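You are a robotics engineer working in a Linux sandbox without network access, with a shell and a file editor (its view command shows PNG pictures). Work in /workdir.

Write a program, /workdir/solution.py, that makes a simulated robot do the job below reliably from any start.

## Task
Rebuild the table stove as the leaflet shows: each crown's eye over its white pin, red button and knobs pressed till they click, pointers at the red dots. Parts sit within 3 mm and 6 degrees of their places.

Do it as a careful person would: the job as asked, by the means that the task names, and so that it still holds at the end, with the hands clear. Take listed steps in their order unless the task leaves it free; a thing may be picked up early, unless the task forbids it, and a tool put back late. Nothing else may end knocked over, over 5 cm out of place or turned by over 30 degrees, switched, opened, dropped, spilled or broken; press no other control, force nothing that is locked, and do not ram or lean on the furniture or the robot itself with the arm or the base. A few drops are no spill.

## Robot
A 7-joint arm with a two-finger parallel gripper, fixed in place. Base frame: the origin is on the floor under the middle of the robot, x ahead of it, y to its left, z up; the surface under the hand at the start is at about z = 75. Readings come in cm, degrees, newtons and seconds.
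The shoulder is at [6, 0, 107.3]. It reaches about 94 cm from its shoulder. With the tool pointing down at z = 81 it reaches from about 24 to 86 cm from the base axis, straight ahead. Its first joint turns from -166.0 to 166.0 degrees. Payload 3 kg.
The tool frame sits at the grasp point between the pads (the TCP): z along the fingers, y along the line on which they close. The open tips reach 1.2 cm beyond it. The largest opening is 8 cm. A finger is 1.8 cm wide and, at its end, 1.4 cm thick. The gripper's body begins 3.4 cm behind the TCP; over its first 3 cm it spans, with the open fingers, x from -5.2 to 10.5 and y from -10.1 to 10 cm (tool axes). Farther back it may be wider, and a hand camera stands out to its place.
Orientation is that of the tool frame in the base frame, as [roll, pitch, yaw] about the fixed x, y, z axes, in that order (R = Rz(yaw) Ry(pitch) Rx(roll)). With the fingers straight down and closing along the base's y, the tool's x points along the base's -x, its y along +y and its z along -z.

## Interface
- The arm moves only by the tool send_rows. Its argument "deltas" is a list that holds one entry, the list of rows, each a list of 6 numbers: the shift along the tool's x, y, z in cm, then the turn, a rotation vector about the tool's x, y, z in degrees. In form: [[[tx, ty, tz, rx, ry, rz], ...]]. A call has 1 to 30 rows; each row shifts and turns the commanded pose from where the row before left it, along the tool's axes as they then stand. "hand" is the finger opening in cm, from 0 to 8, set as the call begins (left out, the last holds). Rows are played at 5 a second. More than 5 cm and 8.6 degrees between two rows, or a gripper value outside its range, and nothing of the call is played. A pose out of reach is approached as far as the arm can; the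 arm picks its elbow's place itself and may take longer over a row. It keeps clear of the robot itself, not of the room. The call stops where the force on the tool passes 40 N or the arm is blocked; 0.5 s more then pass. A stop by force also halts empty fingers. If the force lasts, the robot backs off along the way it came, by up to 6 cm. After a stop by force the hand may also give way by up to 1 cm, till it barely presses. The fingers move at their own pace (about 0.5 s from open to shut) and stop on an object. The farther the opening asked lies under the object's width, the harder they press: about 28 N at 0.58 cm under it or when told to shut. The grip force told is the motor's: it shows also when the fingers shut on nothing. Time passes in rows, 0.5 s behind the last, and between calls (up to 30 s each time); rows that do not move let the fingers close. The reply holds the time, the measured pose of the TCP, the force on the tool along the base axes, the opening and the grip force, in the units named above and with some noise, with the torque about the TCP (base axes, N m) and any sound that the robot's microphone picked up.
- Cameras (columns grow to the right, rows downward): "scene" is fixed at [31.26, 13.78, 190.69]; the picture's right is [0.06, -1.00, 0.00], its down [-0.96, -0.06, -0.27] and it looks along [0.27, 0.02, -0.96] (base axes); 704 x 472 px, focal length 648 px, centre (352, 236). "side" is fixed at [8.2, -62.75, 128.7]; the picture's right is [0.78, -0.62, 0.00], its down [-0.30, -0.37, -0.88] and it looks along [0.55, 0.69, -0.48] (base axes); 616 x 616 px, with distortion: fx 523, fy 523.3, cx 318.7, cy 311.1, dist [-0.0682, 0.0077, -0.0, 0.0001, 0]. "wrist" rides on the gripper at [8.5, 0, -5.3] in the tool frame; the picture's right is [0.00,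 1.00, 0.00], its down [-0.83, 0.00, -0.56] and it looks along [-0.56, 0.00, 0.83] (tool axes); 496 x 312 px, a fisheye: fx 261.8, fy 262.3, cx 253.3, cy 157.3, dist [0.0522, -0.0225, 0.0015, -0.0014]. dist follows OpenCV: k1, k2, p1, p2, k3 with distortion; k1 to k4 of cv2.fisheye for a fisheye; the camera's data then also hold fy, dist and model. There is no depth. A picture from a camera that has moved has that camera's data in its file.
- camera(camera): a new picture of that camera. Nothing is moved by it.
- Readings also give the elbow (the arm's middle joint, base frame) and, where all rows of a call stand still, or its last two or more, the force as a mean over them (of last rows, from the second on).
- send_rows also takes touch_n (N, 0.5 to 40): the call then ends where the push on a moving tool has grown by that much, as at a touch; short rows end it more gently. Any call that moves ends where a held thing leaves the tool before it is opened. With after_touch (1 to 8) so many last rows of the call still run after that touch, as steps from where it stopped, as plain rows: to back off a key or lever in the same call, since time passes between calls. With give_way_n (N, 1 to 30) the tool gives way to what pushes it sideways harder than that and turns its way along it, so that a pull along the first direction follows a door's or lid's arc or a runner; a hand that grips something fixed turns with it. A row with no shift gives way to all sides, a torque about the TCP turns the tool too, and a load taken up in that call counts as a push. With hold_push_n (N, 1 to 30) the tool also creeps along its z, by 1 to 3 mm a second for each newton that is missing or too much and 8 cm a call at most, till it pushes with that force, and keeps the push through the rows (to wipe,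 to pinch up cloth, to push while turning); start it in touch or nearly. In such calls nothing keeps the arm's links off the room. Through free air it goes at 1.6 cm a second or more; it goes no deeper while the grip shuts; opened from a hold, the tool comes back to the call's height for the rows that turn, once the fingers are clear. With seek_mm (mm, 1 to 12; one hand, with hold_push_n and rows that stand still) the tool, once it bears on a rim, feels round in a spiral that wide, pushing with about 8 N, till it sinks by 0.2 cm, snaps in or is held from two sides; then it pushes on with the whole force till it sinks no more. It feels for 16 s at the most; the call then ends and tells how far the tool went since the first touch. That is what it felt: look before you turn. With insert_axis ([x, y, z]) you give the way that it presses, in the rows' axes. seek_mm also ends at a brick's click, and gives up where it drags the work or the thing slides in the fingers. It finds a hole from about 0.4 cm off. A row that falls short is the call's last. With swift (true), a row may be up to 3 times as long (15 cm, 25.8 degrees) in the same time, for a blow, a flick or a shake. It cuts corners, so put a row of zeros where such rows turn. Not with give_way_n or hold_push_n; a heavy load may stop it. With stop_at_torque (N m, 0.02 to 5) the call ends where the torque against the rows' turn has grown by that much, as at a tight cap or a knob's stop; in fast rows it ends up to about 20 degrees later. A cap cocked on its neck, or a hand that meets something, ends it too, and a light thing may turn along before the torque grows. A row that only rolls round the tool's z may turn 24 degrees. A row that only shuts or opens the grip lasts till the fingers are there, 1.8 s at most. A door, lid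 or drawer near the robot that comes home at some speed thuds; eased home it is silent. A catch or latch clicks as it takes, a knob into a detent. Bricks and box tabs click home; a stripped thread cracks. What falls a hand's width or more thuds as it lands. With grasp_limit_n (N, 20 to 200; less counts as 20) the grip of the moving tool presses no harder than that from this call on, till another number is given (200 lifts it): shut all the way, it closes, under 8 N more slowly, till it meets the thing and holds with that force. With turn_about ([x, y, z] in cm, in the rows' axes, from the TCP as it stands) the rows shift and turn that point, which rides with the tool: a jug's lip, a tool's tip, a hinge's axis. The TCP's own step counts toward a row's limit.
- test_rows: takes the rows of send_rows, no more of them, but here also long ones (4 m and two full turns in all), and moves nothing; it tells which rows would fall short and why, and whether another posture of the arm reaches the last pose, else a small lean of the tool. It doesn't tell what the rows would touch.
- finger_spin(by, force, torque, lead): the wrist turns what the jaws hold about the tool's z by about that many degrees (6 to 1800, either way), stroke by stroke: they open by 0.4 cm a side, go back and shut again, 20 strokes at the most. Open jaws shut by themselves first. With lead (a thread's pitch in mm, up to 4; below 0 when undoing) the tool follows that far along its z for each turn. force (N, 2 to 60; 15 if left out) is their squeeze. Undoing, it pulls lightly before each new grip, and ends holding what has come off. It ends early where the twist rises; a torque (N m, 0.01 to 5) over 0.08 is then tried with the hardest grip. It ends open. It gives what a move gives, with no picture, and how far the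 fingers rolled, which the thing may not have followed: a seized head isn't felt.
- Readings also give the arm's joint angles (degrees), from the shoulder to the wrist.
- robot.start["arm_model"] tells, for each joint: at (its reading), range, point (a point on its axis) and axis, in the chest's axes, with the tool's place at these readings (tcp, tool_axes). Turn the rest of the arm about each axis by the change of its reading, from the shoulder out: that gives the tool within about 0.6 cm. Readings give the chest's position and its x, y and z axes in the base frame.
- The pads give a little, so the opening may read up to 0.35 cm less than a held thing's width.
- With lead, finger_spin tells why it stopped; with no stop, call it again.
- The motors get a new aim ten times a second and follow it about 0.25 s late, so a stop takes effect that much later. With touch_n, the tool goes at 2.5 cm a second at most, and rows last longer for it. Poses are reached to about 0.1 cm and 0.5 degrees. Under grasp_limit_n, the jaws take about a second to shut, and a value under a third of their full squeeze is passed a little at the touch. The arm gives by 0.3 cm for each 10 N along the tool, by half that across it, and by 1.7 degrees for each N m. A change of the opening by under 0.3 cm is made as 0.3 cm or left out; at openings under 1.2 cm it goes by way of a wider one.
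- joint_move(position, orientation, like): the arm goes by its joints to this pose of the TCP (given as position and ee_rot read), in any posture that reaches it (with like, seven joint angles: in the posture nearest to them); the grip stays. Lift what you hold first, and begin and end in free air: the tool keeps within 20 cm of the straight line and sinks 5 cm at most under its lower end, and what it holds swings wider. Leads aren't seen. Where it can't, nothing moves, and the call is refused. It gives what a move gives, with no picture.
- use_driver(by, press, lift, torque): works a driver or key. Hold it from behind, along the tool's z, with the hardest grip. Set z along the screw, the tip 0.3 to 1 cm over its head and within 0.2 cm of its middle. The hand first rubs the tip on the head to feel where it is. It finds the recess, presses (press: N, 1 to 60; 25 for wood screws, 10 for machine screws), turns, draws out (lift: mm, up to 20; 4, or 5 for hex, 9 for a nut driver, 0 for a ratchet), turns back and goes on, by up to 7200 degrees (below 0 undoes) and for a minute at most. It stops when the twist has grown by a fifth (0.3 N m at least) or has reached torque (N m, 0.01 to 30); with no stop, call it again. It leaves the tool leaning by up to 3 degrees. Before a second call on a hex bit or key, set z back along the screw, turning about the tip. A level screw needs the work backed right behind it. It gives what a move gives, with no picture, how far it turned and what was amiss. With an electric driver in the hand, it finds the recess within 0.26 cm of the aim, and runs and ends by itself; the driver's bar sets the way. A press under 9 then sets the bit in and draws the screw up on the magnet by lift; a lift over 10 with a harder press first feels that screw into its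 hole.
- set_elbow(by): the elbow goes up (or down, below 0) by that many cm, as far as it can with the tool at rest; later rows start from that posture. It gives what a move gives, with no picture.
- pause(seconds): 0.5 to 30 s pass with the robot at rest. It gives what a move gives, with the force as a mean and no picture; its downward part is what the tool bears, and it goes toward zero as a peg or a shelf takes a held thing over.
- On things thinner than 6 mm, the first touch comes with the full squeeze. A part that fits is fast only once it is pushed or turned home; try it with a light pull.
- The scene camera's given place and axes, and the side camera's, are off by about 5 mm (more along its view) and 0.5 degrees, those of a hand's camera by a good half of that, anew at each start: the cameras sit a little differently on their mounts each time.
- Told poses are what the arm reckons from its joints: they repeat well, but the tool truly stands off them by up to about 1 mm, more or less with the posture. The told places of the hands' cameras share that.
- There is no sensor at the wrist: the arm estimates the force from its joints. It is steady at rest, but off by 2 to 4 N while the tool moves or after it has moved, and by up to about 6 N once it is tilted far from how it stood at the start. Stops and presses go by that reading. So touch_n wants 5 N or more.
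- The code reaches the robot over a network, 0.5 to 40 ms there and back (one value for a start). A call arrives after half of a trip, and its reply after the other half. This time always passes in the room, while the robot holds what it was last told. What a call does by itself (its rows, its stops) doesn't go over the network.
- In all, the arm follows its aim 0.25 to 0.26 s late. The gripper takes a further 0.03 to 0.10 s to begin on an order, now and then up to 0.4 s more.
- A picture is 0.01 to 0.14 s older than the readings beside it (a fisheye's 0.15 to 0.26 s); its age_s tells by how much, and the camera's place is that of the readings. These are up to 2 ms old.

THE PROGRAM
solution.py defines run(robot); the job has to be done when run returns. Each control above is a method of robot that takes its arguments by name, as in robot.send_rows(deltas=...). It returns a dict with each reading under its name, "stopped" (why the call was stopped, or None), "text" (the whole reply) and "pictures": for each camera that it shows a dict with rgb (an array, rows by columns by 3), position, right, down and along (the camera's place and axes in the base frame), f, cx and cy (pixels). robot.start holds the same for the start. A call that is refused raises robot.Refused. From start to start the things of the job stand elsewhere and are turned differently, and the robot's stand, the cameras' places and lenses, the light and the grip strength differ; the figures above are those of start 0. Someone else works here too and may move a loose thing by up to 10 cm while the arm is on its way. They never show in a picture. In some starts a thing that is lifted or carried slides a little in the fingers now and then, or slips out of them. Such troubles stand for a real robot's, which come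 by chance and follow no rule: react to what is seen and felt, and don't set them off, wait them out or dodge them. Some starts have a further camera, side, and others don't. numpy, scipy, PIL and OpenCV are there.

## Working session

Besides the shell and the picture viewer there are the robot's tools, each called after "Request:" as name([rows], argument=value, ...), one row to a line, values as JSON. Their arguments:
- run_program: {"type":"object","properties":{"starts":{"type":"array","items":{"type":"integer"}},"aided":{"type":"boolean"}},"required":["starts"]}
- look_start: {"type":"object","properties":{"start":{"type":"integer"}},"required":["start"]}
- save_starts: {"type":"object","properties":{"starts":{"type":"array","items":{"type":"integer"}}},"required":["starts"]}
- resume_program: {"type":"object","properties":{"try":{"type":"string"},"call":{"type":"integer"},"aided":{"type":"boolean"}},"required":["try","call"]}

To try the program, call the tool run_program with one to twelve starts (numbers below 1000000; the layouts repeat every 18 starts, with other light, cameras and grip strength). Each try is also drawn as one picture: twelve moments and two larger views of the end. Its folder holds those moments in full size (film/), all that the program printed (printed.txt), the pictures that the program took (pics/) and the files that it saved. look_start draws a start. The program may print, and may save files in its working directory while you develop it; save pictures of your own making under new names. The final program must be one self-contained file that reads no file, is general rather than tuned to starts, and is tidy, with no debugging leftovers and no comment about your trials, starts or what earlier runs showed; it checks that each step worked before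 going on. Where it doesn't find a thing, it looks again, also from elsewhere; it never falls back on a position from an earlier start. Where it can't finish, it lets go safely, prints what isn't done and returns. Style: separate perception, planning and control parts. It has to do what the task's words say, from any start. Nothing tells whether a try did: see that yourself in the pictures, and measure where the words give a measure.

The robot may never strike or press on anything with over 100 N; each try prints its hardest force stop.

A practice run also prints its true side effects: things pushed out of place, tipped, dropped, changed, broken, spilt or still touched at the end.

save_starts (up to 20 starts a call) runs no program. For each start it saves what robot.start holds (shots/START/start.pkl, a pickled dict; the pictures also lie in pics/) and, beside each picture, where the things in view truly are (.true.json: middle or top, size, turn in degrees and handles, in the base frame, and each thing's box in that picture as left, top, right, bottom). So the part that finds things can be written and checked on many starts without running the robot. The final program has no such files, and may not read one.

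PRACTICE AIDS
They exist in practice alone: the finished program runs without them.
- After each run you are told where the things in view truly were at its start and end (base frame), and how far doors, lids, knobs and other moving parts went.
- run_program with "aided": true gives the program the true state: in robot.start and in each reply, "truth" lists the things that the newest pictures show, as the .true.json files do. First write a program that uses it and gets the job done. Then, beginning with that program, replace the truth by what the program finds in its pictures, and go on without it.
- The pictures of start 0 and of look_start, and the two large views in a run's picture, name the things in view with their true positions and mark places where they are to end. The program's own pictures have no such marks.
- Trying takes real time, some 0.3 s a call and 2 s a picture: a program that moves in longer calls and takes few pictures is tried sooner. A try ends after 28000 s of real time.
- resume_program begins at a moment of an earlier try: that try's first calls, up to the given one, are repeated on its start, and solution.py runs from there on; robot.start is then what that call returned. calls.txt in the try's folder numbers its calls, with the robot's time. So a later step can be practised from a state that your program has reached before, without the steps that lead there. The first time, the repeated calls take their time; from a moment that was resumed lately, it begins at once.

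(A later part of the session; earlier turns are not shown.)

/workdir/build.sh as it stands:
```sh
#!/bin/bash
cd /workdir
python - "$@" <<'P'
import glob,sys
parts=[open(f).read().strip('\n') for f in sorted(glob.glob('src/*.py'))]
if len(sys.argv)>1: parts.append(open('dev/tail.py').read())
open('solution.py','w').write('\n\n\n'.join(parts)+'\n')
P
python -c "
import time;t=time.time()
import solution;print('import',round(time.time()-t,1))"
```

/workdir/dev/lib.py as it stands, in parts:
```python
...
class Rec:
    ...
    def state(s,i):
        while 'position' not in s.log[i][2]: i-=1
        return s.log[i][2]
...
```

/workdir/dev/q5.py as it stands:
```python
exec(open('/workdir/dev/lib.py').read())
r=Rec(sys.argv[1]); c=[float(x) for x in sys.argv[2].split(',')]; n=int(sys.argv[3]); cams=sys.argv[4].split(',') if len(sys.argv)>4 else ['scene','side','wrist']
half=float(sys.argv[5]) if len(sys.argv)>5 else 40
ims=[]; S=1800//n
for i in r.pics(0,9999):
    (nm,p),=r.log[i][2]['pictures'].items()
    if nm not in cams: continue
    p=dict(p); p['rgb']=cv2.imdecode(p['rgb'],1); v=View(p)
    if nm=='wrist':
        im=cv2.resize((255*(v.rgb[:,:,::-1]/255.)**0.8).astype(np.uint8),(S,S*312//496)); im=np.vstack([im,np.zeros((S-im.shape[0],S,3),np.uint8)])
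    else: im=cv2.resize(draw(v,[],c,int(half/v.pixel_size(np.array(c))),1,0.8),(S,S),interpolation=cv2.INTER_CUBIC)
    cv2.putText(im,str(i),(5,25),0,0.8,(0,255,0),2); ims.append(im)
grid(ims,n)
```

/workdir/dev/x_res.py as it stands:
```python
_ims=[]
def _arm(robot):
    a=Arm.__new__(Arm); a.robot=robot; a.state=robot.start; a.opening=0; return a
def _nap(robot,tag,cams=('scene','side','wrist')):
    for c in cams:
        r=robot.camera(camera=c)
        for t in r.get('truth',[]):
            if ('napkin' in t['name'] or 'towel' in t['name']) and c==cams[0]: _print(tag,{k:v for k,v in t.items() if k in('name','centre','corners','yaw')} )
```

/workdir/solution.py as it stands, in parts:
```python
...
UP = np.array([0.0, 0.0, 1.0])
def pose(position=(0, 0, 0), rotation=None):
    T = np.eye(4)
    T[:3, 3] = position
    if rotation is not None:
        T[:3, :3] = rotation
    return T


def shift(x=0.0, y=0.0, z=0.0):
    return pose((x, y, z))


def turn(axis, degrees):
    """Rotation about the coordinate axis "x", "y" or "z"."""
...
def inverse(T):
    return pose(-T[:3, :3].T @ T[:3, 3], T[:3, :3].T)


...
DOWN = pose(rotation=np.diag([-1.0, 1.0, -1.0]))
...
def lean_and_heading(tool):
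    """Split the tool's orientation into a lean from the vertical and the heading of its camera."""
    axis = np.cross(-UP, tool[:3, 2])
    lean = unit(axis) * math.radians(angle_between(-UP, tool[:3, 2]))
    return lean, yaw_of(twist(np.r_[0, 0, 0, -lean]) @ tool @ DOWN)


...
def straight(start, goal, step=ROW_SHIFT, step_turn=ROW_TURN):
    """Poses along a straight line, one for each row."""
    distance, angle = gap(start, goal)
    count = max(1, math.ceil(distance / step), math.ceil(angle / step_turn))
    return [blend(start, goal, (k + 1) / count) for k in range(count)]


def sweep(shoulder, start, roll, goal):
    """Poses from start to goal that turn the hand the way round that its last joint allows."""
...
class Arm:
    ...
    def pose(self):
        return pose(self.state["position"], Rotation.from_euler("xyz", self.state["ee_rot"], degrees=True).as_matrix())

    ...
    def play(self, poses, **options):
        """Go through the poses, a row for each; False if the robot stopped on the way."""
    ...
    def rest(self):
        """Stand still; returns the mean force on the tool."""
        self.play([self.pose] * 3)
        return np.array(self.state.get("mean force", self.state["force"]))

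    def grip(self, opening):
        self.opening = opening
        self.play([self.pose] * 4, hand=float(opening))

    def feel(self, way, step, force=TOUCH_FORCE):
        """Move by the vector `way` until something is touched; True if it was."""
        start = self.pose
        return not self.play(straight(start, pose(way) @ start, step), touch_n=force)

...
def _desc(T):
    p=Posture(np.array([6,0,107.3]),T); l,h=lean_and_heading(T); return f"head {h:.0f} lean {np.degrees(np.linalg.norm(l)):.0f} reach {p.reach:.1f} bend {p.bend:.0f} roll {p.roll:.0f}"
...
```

View /workdir/v/a.png

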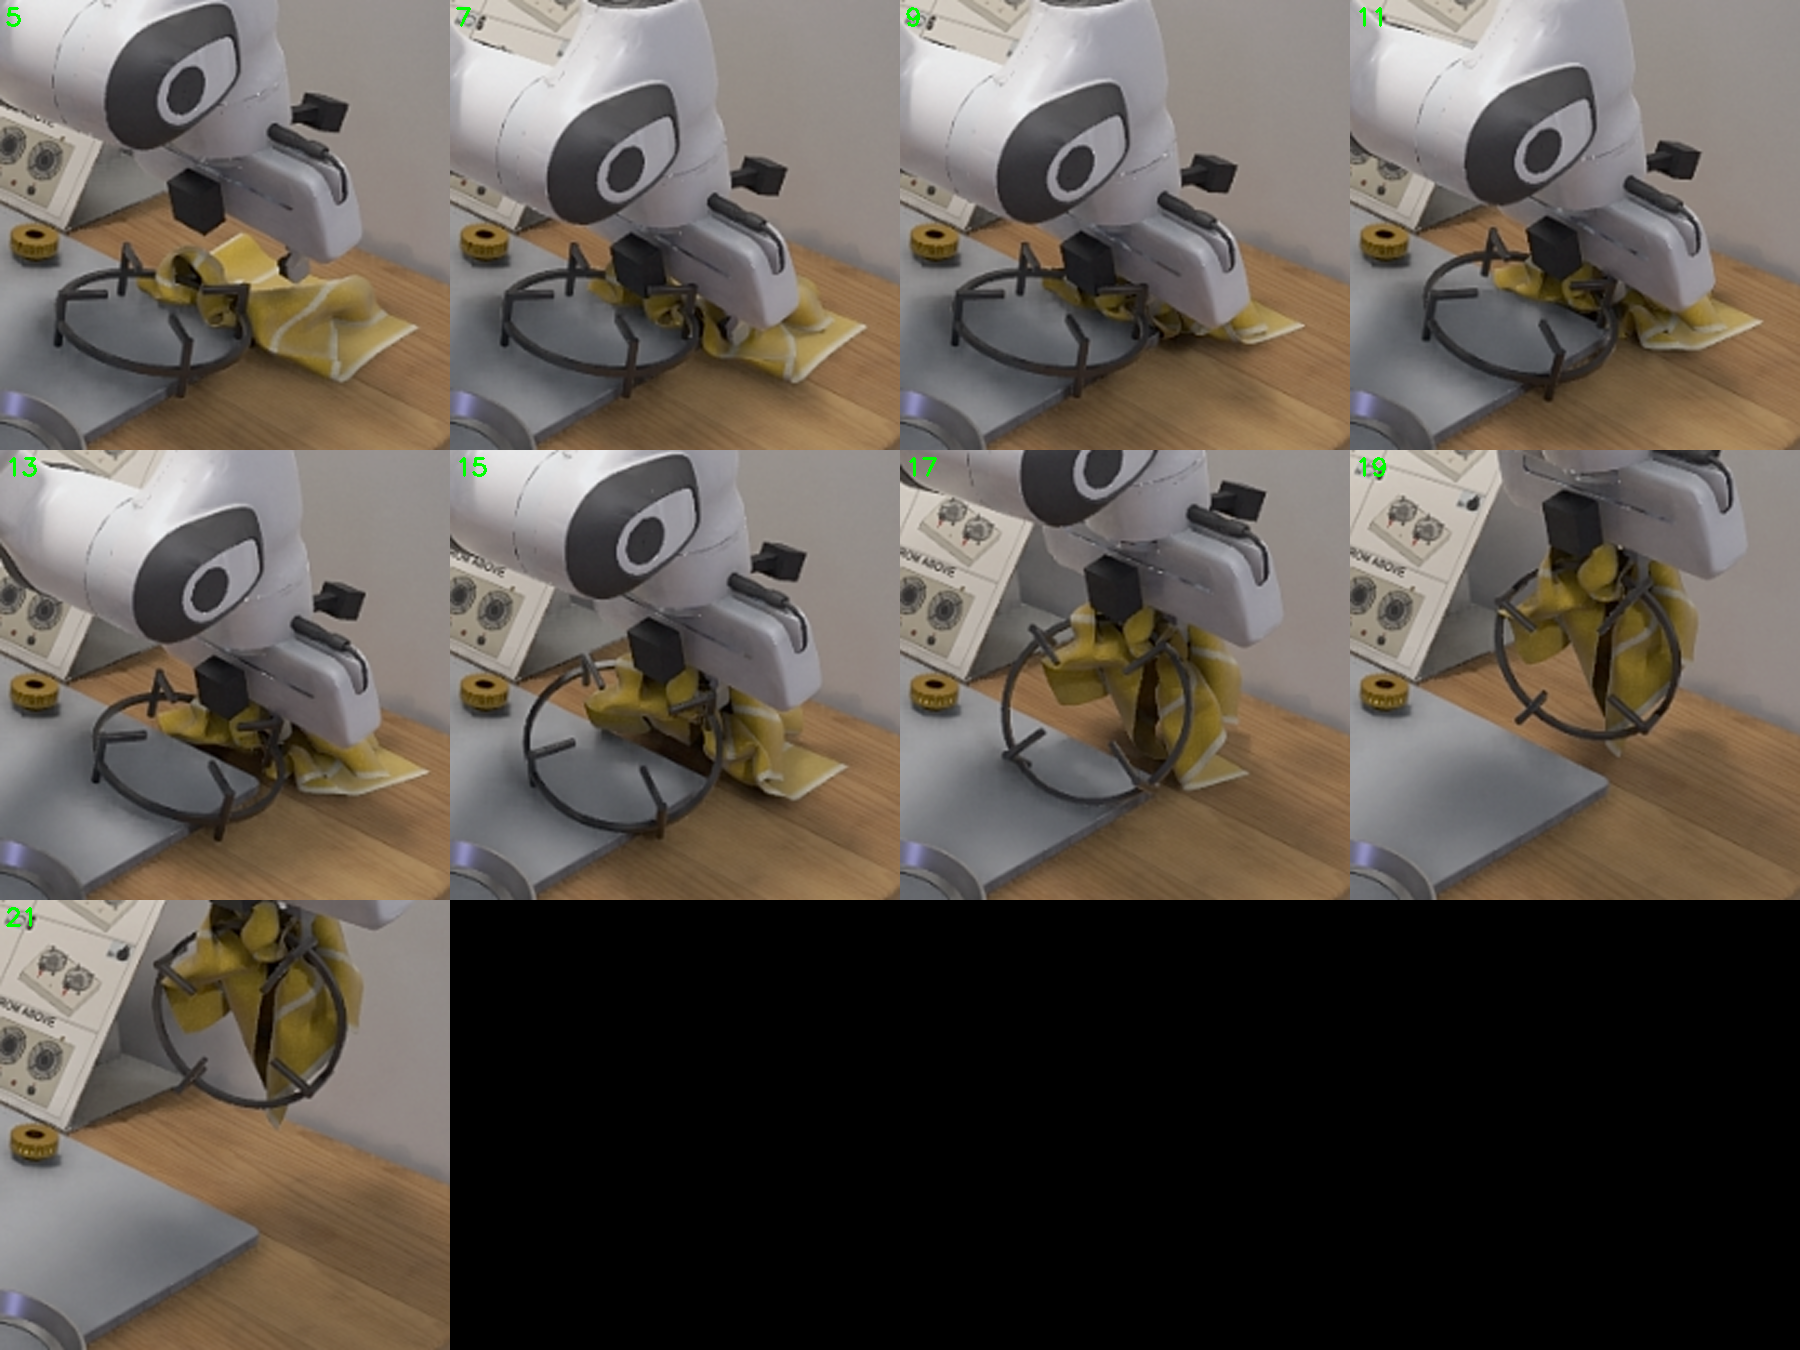

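```bash
cd /workdir && tail -2 runs/018*/calls.txt; cat > dev/x_e.py <<'E'
def _sup(robot,tag):
    r=robot.camera(camera='side')
    _print(tag,[(t['name'][:6],t['centre'],t.get('tilt')) for t in r['truth'] if ('napkin' in t['name'] or ('support' in t['name'] and t['centre'][1]<0))])
def _run(robot):
    a=_arm(robot); sh=np.array([6,0,107.3])
    a.play(straight(a.pose,shift(-8,0,0)@a.pose,1))
    T=a.pose
    _print(robot.pause(seconds=20)['text']); _sup(robot,'wait')
    for k in range(3):
        a.play([shift(0,0,7)@T,shift(0,0,-7)@T]*8+[T]*3,swift=True); _sup(robot,f'shake {a.state["force"]} {a.state["stopped"]} {a.width}')
E
./build.sh dev && cat dev/x_res.py dev/x_e.py >> solution.py
```

```text
86 139.9 s send_rows
87 139.9 s camera
import 0.7
```

Request:
resume_program(try="018_start1", call=86, aided=true)

```text
start 1: the program ran to its end; ended at 177 s after 9 calls; force stops 0; side effects: linen napkin was pushed out of place; linen napkin is still touched; picture: runs/019_start1/film.png
truly, at the start (base frame, cm): cream table stove middle [62.7, 21.0, 80.0], turned -90.0 degrees; steel drip ring middle [56.5, 56.0, 76.9], turned -90.0 degrees; large brass crown middle [77.4, 44.4, 77.2], turned -115.0 degrees; large black burner lid middle [68.2, 44.6, 76.9], turned -90.0 degrees; round pan support middle [73.5, 56.2, 78.5], turned -100.0 degrees; steel drip ring middle [54.5, -20.1, 76.9], turned 172.0 degrees; small brass crown middle [77.4, -2.4, 77.2], turned -65.0 degrees; small black burner lid middle [68.2, -2.6, 76.9], turned -90.0 degrees; round pan support middle [78.3, -17.0, 78.0], turned 7.0 degrees; black stove knob middle [60.5, 44.6, 77.4], turned -60.0 degrees; black stove knob middle [58.4, -10.0, 77.4],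 turned 100.0 degrees; red spark button middle [55.4, -5.6, 77.1], turned -168.0 degrees; grey stove board middle [65.7, 21.0, 75.6], turned -90.0 degrees
truly, at the end (base frame, cm): cream table stove middle [62.7, 21.0, 80.0], turned -90.0 degrees; steel drip ring middle [56.5, 56.0, 76.9], turned -90.0 degrees; large brass crown middle [77.4, 44.4, 77.2], turned -115.0 degrees; large black burner lid middle [68.2, 44.6, 76.9], turned -90.0 degrees; round pan support middle [73.5, 56.2, 78.5], turned -100.0 degrees; steel drip ring middle [54.5, -20.1, 76.9], turned 172.0 degrees; small brass crown middle [77.4, -2.4, 77.2], turned -65.0 degrees; small black burner lid middle [68.2, -2.6, 76.9], turned -90.0 degrees; round pan support middle [73.8, -19.0, 92.3], turned 88.0 degrees; black stove knob middle [60.5, 44.6, 77.4], turned -60.0 degrees; black stove knob middle [58.4, -10.0, 77.4], turned 100.0 degrees; red spark button middle [55.4, -5.6, 77.1], turned -168.0 degrees; yellow napkin middle [76.7, -18.8, 94.3], its own corners [[75.3, -22.1, 80.4], [77.7, -18.6, 82.8], [75.5, -16.7, 88.3], [81.4, -22.5, 91.2]], 13% lying open
clock: 162.5
position: [76.55, -18.56, 99.12]
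ee_rot: [179.9, -20.3, -9.9]
force: [0.7, 0.3, -3.0]
mean force: [0.57, 0.36, -2.91]
ft_torque: [-0.02, -0.08, 0.04]
grip_width: 0.3
finger_force: 43.7
joint angles: [-32.9, 28.6, 20.2, 99.1, -13.0, 34.0, -177.2]
elbow: [25.99, -9.48, 131.31]
chest position: [0.02, 0.0, 107.29]
chest axes: [[1.0, 0.0, 0.0], [0.0, 1.0, 0.0], [0.0, 0.0, 1.0]]
wait [('round ', [73.3, -18.1, 92.9], 93), ('yellow', [76.9, -18.5, 95.2], None)]
shake [0.6, 0.0, -2.7] None 0.3 [('round ', [73.5, -18.6, 92.4], 93), ('yellow', [76.6, -18.3, 94.6], None)]
shake [0.5, 0.1, -1.6] None 0.3 [('round ', [72.4, -19.0, 92.4], 85), ('yellow', [76.4, -18.9, 94.4], None)]
shake [1.3, 0.6, -3.0] None 0.3 [('round ', [73.8, -19.0, 92.3], 98), ('yellow', [76.7, -18.8, 94.3], None)]
```

```bash
cd /workdir && export OMP_NUM_THREADS=1 && python dev/q5.py 019 75,-19,90 4 side,wrist 36
```

```text
(no output)
```

View /workdir/v/a.png

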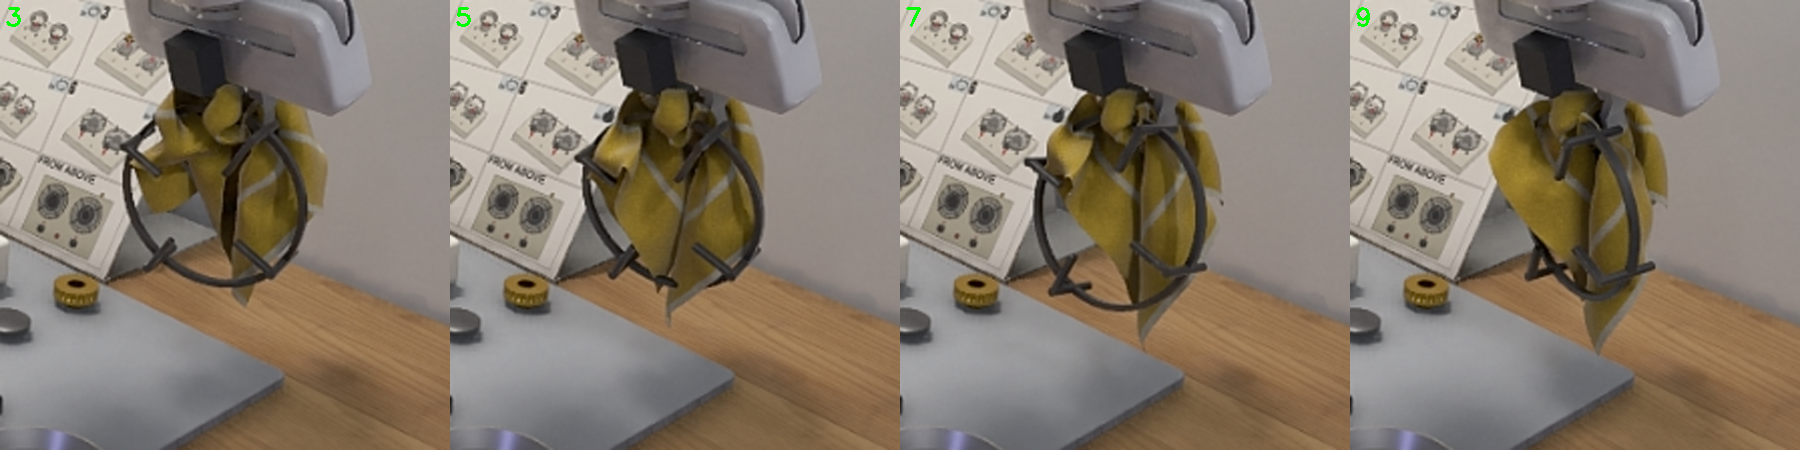

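```bash
cd /workdir && cat > dev/x_e.py <<'E'
def _sup(robot,tag,cam='side'):
    r=robot.camera(camera=cam)
    _print(tag,[(t['name'][:6],t['centre'],t.get('yaw'),t.get('tilt')) for t in r['truth'] if ('napkin' in t['name'] or ('support' in t['name'] and t['centre'][1]<0))])
def _run(robot):
    a=_arm(robot); T0=a.pose; sh=np.array([6,0,107.3])
    L=shift(77.8,-22.4,75.7)@turn('x',-6.6)@shift(-77.8,22.4,-75.7)
    a.play(straight(a.pose,shift(0,0,1.2)@T0,0.5))
    T1=shift(-14,-8.5,1.2)@T0; T1=pose(T1[:3,3])@turn('z',lean_and_heading(T1)[1])@DOWN
    a.play(straight(a.pose,shift(z=0.8)@T1,0.8))
    a.feel(-UP*3.5,0.2); a.grip(2.5)
    a.play(straight(a.pose,shift(0,0,9)@a.pose,2)); a.grip(8.0)
    cam=inverse(pose((8.5,0,-5.3)))
    for h,tilt in ((90,0),(90,25),(0,0)):
        G=shift(71,-31,77)@turn('z',h)@turn('y',tilt)@DOWN@shift(0,0,-7)
        a.play(sweep(sh,a.pose,a.roll,G)); a.rest(); _sup(robot,'w','wrist')
    _sup(robot,'s')
E
./build.sh dev && cat dev/x_res.py dev/x_e.py >> solution.py
```

```text
import 1.3
```

Request:
resume_program(try="011_start15", call=38, aided=true)

```text
start 15: the program ran to its end; ended at 101 s after 16 calls; force stops 0; side effects: linen napkin was pushed out of place; picture: runs/020_start15/film.png
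truly, at the start (base frame, cm): cream table stove middle [62.7, 21.0, 80.0], turned -90.0 degrees; steel drip ring middle [56.5, 56.0, 76.9], turned -90.0 degrees; large brass crown middle [77.4, 44.4, 77.2], turned -115.0 degrees; large black burner lid middle [68.2, 44.6, 76.9], turned -90.0 degrees; round pan support middle [73.5, 56.2, 78.5], turned -100.0 degrees; steel drip ring middle [48.5, -18.9, 76.6], turned -17.0 degrees; small brass crown middle [77.4, -2.4, 77.2], turned -65.0 degrees; small black burner lid middle [68.2, -2.6, 76.9], turned -90.0 degrees; round pan support middle [77.8, -22.6, 78.0], turned -68.0 degrees; black stove knob middle [60.5, 44.6, 77.4], turned -60.0 degrees; black stove knob middle [61.5, -9.2, 77.4], turned 6.0 degrees; red spark button middle [53.5, -4.9, 77.1], turned -132.0 degrees; grey stove board middle [65.7, 21.0, 75.6], turned -90.0 degrees
truly, at the end (base frame, cm): cream table stove middle [62.7, 21.0, 80.0], turned -90.0 degrees; steel drip ring middle [56.5, 56.0, 76.9], turned -90.0 degrees; large brass crown middle [77.4, 44.4, 77.2], turned -115.0 degrees; large black burner lid middle [68.2, 44.6, 76.9], turned -90.0 degrees; round pan support middle [73.5, 56.2, 78.5], turned -100.0 degrees; steel drip ring middle [48.5, -18.9, 76.6], turned -17.0 degrees; small brass crown middle [77.4, -2.4, 77.2], turned -65.0 degrees; small black burner lid middle [68.2, -2.6, 76.9], turned -90.0 degrees; round pan support middle [64.0, -31.4, 77.4], turned -68.0 degrees; black stove knob middle [60.5, 44.6, 77.4], turned -60.0 degrees; black stove knob middle [61.5, -9.2, 77.4], turned 6.0 degrees; red spark button middle [53.5, -4.9, 77.1], turned -132.0 degrees; yellow napkin middle [78.3, -27.8, 76.2],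 its own corners [[81.5, -38.5, 75.0], [92.0, -23.2, 75.1], [82.5, -13.9, 76.6], [83.9, -34.3, 75.1]], 42% lying open
w [('round ', [64.0, -31.4, 77.4], -68.0, 10), ('yellow', [78.3, -27.8, 76.2], None, None)]
w [('round ', [64.0, -31.4, 77.4], -68.0, 10), ('yellow', [78.3, -27.8, 76.2], None, None)]
w [('round ', [64.0, -31.4, 77.4], -68.0, 10), ('yellow', [78.3, -27.8, 76.2], None, None)]
s [('round ', [64.0, -31.4, 77.4], -68.0, 10), ('yellow', [78.3, -27.8, 76.2], None, None)]
```

```bash
cd /workdir && export OMP_NUM_THREADS=1 && python dev/q5.py 020 70,-30,78 2 side,wrist 36; tail -2 runs/020*/calls.txt
```

```text
53 101.4 s camera
54 101.4 s camera
```

View /workdir/v/a.png

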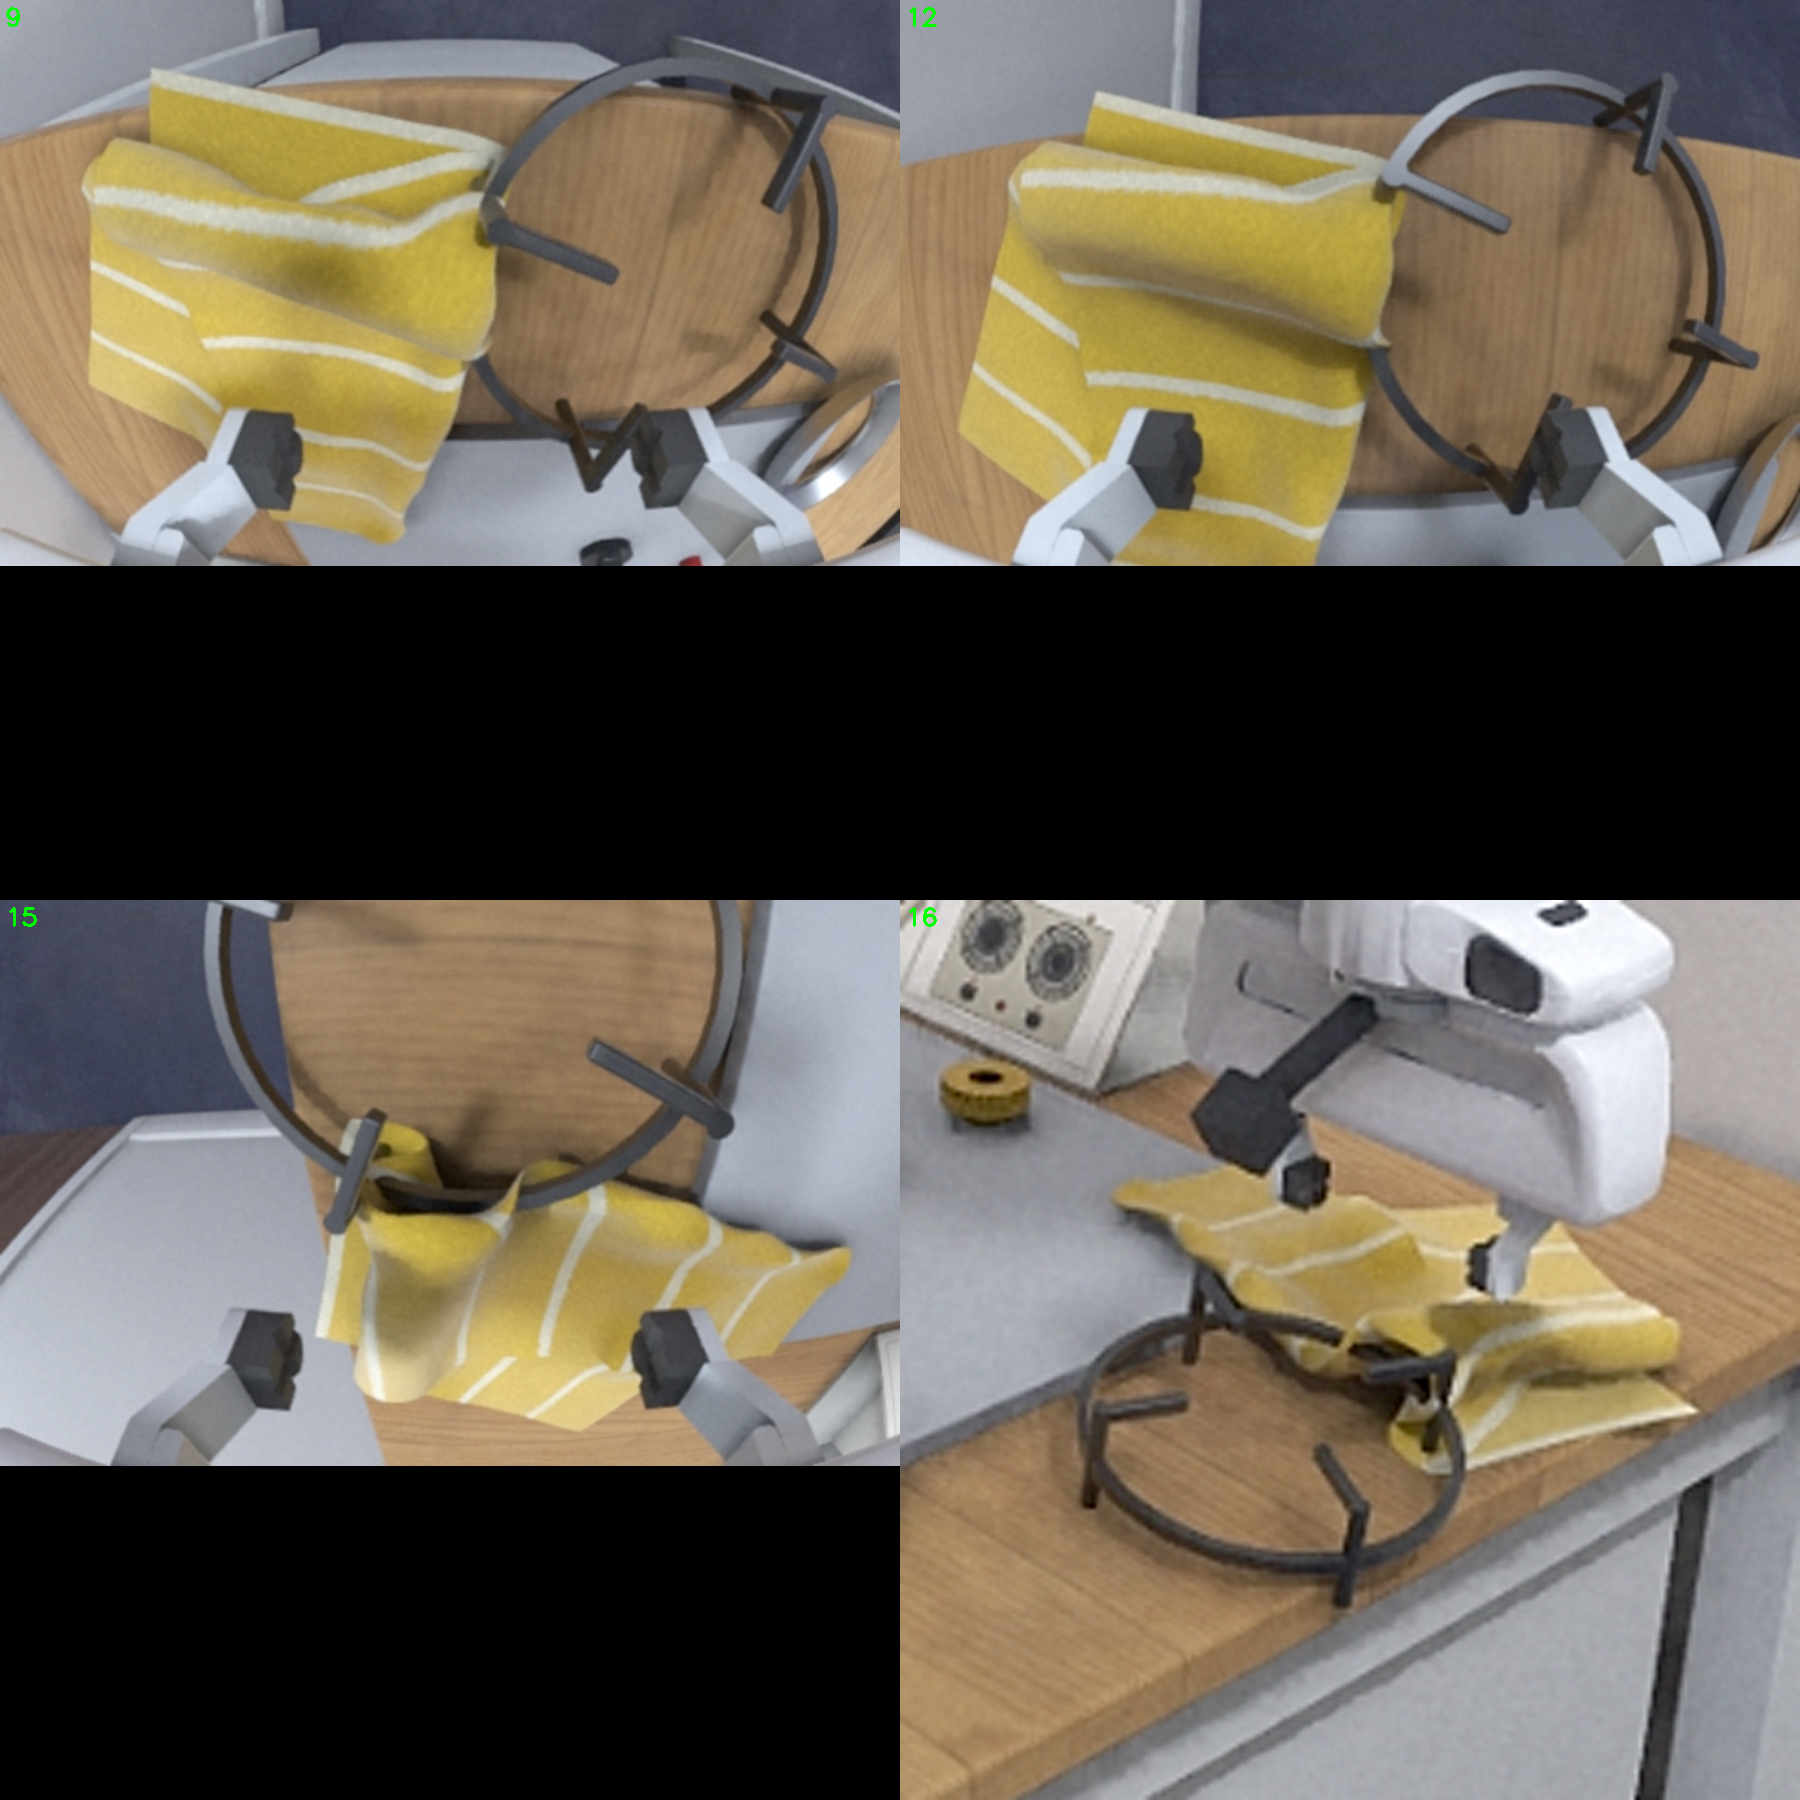

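```bash
cd /workdir && cat > dev/x_e.py <<'E'
def _sup(robot,tag,cam='side'):
    r=robot.camera(camera=cam)
    _print(tag,[(t['name'][:6],t['centre'],t.get('yaw'),t.get('tilt')) for t in r['truth'] if ('napkin' in t['name'] or ('support' in t['name'] and t['centre'][1]<0))])
def _run(robot):
    a=_arm(robot); sh=np.array([6,0,107.3])
    G=shift(73.8,-29.5,76.6)@turn('y',14)@turn('z',90)@DOWN
    _print(_desc(G),G[:3,1],G[:3,2])
    a.play(straight(a.pose,shift(0,0,4)@a.pose,2)); a.grip(0.0)
    a.play(sweep(sh,a.pose,a.roll,shift(2,0,9)@G))
    a.play(straight(a.pose,shift(0.8,0,3)@G,1))
    idle=a.rest(); _print(idle)
    _print(a.feel(np.array([-0.8,0,-3.6]),0.2,8),a.pose[:3,3]); _sup(robot,'down','wrist')
    a.play([a.pose]*10,hold_push_n=20); _print(a.state['force'],a.pose[:3,3])
    T=a.pose; side=np.sign(T[0,1])
    for w in (1.3,2,2.7,3.4,4.1,4.8,5.5,6.5,7.5):
        goal=T@shift(0,-side*w/2,0)
        d=inverse(a.pose)@goal; d[2,3]=0
        a.play([a.pose@d]*2,hand=w,hold_push_n=20)
        _sup(robot,f'{w} {a.width} {a.state["finger_force"]} {a.state["force"]} {np.round(a.pose[:3,3],2)} {a.state["stopped"]}','wrist')
    _sup(robot,'end')
E
./build.sh dev && cat dev/x_res.py dev/x_e.py >> solution.py
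```

```text
import 0.7
```

Request:
resume_program(try="020_start15", call=52, aided=true)

```text
start 15: the program ran to its end; ended at 126 s after 27 calls; force stops 0; side effects: linen napkin was pushed out of place; stove support small is still touched; linen napkin is still touched; picture: runs/021_start15/film.png
truly, at the start (base frame, cm): cream table stove middle [62.7, 21.0, 80.0], turned -90.0 degrees; steel drip ring middle [56.5, 56.0, 76.9], turned -90.0 degrees; large brass crown middle [77.4, 44.4, 77.2], turned -115.0 degrees; large black burner lid middle [68.2, 44.6, 76.9], turned -90.0 degrees; round pan support middle [73.5, 56.2, 78.5], turned -100.0 degrees; steel drip ring middle [48.5, -18.9, 76.6], turned -17.0 degrees; small brass crown middle [77.4, -2.4, 77.2], turned -65.0 degrees; small black burner lid middle [68.2, -2.6, 76.9], turned -90.0 degrees; round pan support middle [77.8, -22.6, 78.0], turned -68.0 degrees; black stove knob middle [60.5, 44.6, 77.4], turned -60.0 degrees; black stove knob middle [61.5, -9.2, 77.4], turned 6.0 degrees; red spark button middle [53.5, -4.9, 77.1], turned -132.0 degrees; grey stove board middle [65.7, 21.0, 75.6], turned -90.0 degrees
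truly, at the end (base frame, cm): cream table stove middle [62.7, 21.0, 80.0], turned -90.0 degrees; steel drip ring middle [56.5, 56.0, 76.9], turned -90.0 degrees; large brass crown middle [77.4, 44.4, 77.2], turned -115.0 degrees; large black burner lid middle [68.2, 44.6, 76.9], turned -90.0 degrees; round pan support middle [73.5, 56.2, 78.5], turned -100.0 degrees; steel drip ring middle [48.5, -18.9, 76.6], turned -17.0 degrees; small brass crown middle [77.4, -2.4, 77.2], turned -65.0 degrees; small black burner lid middle [68.2, -2.6, 76.9], turned -90.0 degrees; round pan support middle [58.8, -33.6, 77.3], turned -50.0 degrees; black stove knob middle [60.5, 44.6, 77.4], turned -60.0 degrees; black stove knob middle [61.5, -9.2, 77.4], turned 6.0 degrees; red spark button middle [53.5, -4.9, 77.1], turned -132.0 degrees; yellow napkin middle [76.4, -28.2, 76.0], its own corners [[78.1, -38.2, 75.1], [91.4, -26.5, 75.1], [83.2, -14.3, 76.5], [79.0, -34.2, 75.1]], 43% lying open
head 90 lean 14 reach 70.5 bend 74 roll -110 [-9.70295726e-01  6.12323400e-17  2.41921896e-01] [-0.2419219   0.         -0.97029573]
[-1.1  -0.96  1.33]
True [ 73.93 -29.51  76.69]
down [('round ', [64.1, -31.0, 77.4], -69.0, 1), ('yellow', [77.9, -27.8, 76.0], None, None)]
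[-3.5, 2.2, 20.7] [ 73.95 -29.53  76.64]
1.3 1.03 0.0 [5.2, -1.3, 19.9] [ 73.53 -29.55  76.75] None [('round ', [64.0, -31.0, 77.4], -70.0, 1), ('yellow', [77.9, -27.9, 76.0], None, None)]
2 1.7 0.0 [-0.1, -0.9, 19.0] [ 72.95 -29.56  76.86] None [('round ', [62.7, -31.1, 77.4], -72.0, 0), ('yellow', [77.5, -28.0, 76.0], None, None)]
2.7 2.51 0.0 [-5.0, -0.4, 22.0] [ 72.49 -29.55  76.94] None [('round ', [61.9, -31.0, 77.4], -73.0, 0), ('yellow', [77.2, -28.0, 76.0], None, None)]
3.4 3.27 0.2 [-3.1, -2.1, 22.7] [ 72.4  -29.57  77.01] None [('round ', [61.7, -31.1, 77.4], -73.0, 0), ('yellow', [77.3, -28.1, 76.0], None, None)]
4.1 4.05 0.0 [1.3, -3.2, 18.3] [ 72.   -29.56  77.11] None [('round ', [61.3, -31.1, 77.4], -72.0, 0), ('yellow', [77.3, -28.1, 76.0], None, None)]
4.8 4.83 0.0 [2.9, -3.7, 16.9] [ 71.69 -29.56  77.18] None [('round ', [60.6, -31.3, 77.4], -71.0, 4), ('yellow', [77.1, -28.1, 76.0], None, None)]
5.5 5.52 0.0 [3.0, -4.1, 18.4] [ 71.26 -29.49  77.24] None [('round ', [59.9, -31.5, 77.4], -69.0, 7), ('yellow', [76.9, -28.1, 76.0], None, None)]
6.5 6.49 0.0 [4.7, -3.0, 19.8] [ 70.8  -29.49  77.36] None [('round ', [59.1, -31.8, 77.3], -66.0, 11), ('yellow', [76.6, -28.1, 76.0], None, None)]
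7.5 7.43 0.0 [3.3, -1.9, 19.3] [ 70.3  -29.5   77.49] None [('round ', [58.8, -33.6, 77.3], -50.0, 16), ('yellow', [76.4, -28.2, 76.0], None, None)]
end [('round ', [58.8, -33.6, 77.3], -50.0, 16), ('yellow', [76.4, -28.2, 76.0], None, None)]
```

```bash
cd /workdir && export OMP_NUM_THREADS=1 && sed -i 's/im=np.vstack(\[im,np.zeros((S-im.shape\[0\],S,3),np.uint8)\])/pass/; s/(S,S),interpolation=cv2.INTER_CUBIC)$/(S,S),interpolation=cv2.INTER_CUBIC); im=im[(S-S*312\/\/496)\/\/2:][:S*312\/\/496] if "wrist" in cams else im/' dev/q5.py && python dev/q5.py 021 70,-30,78 3 side,wrist 36
```

```text
(no output)
```

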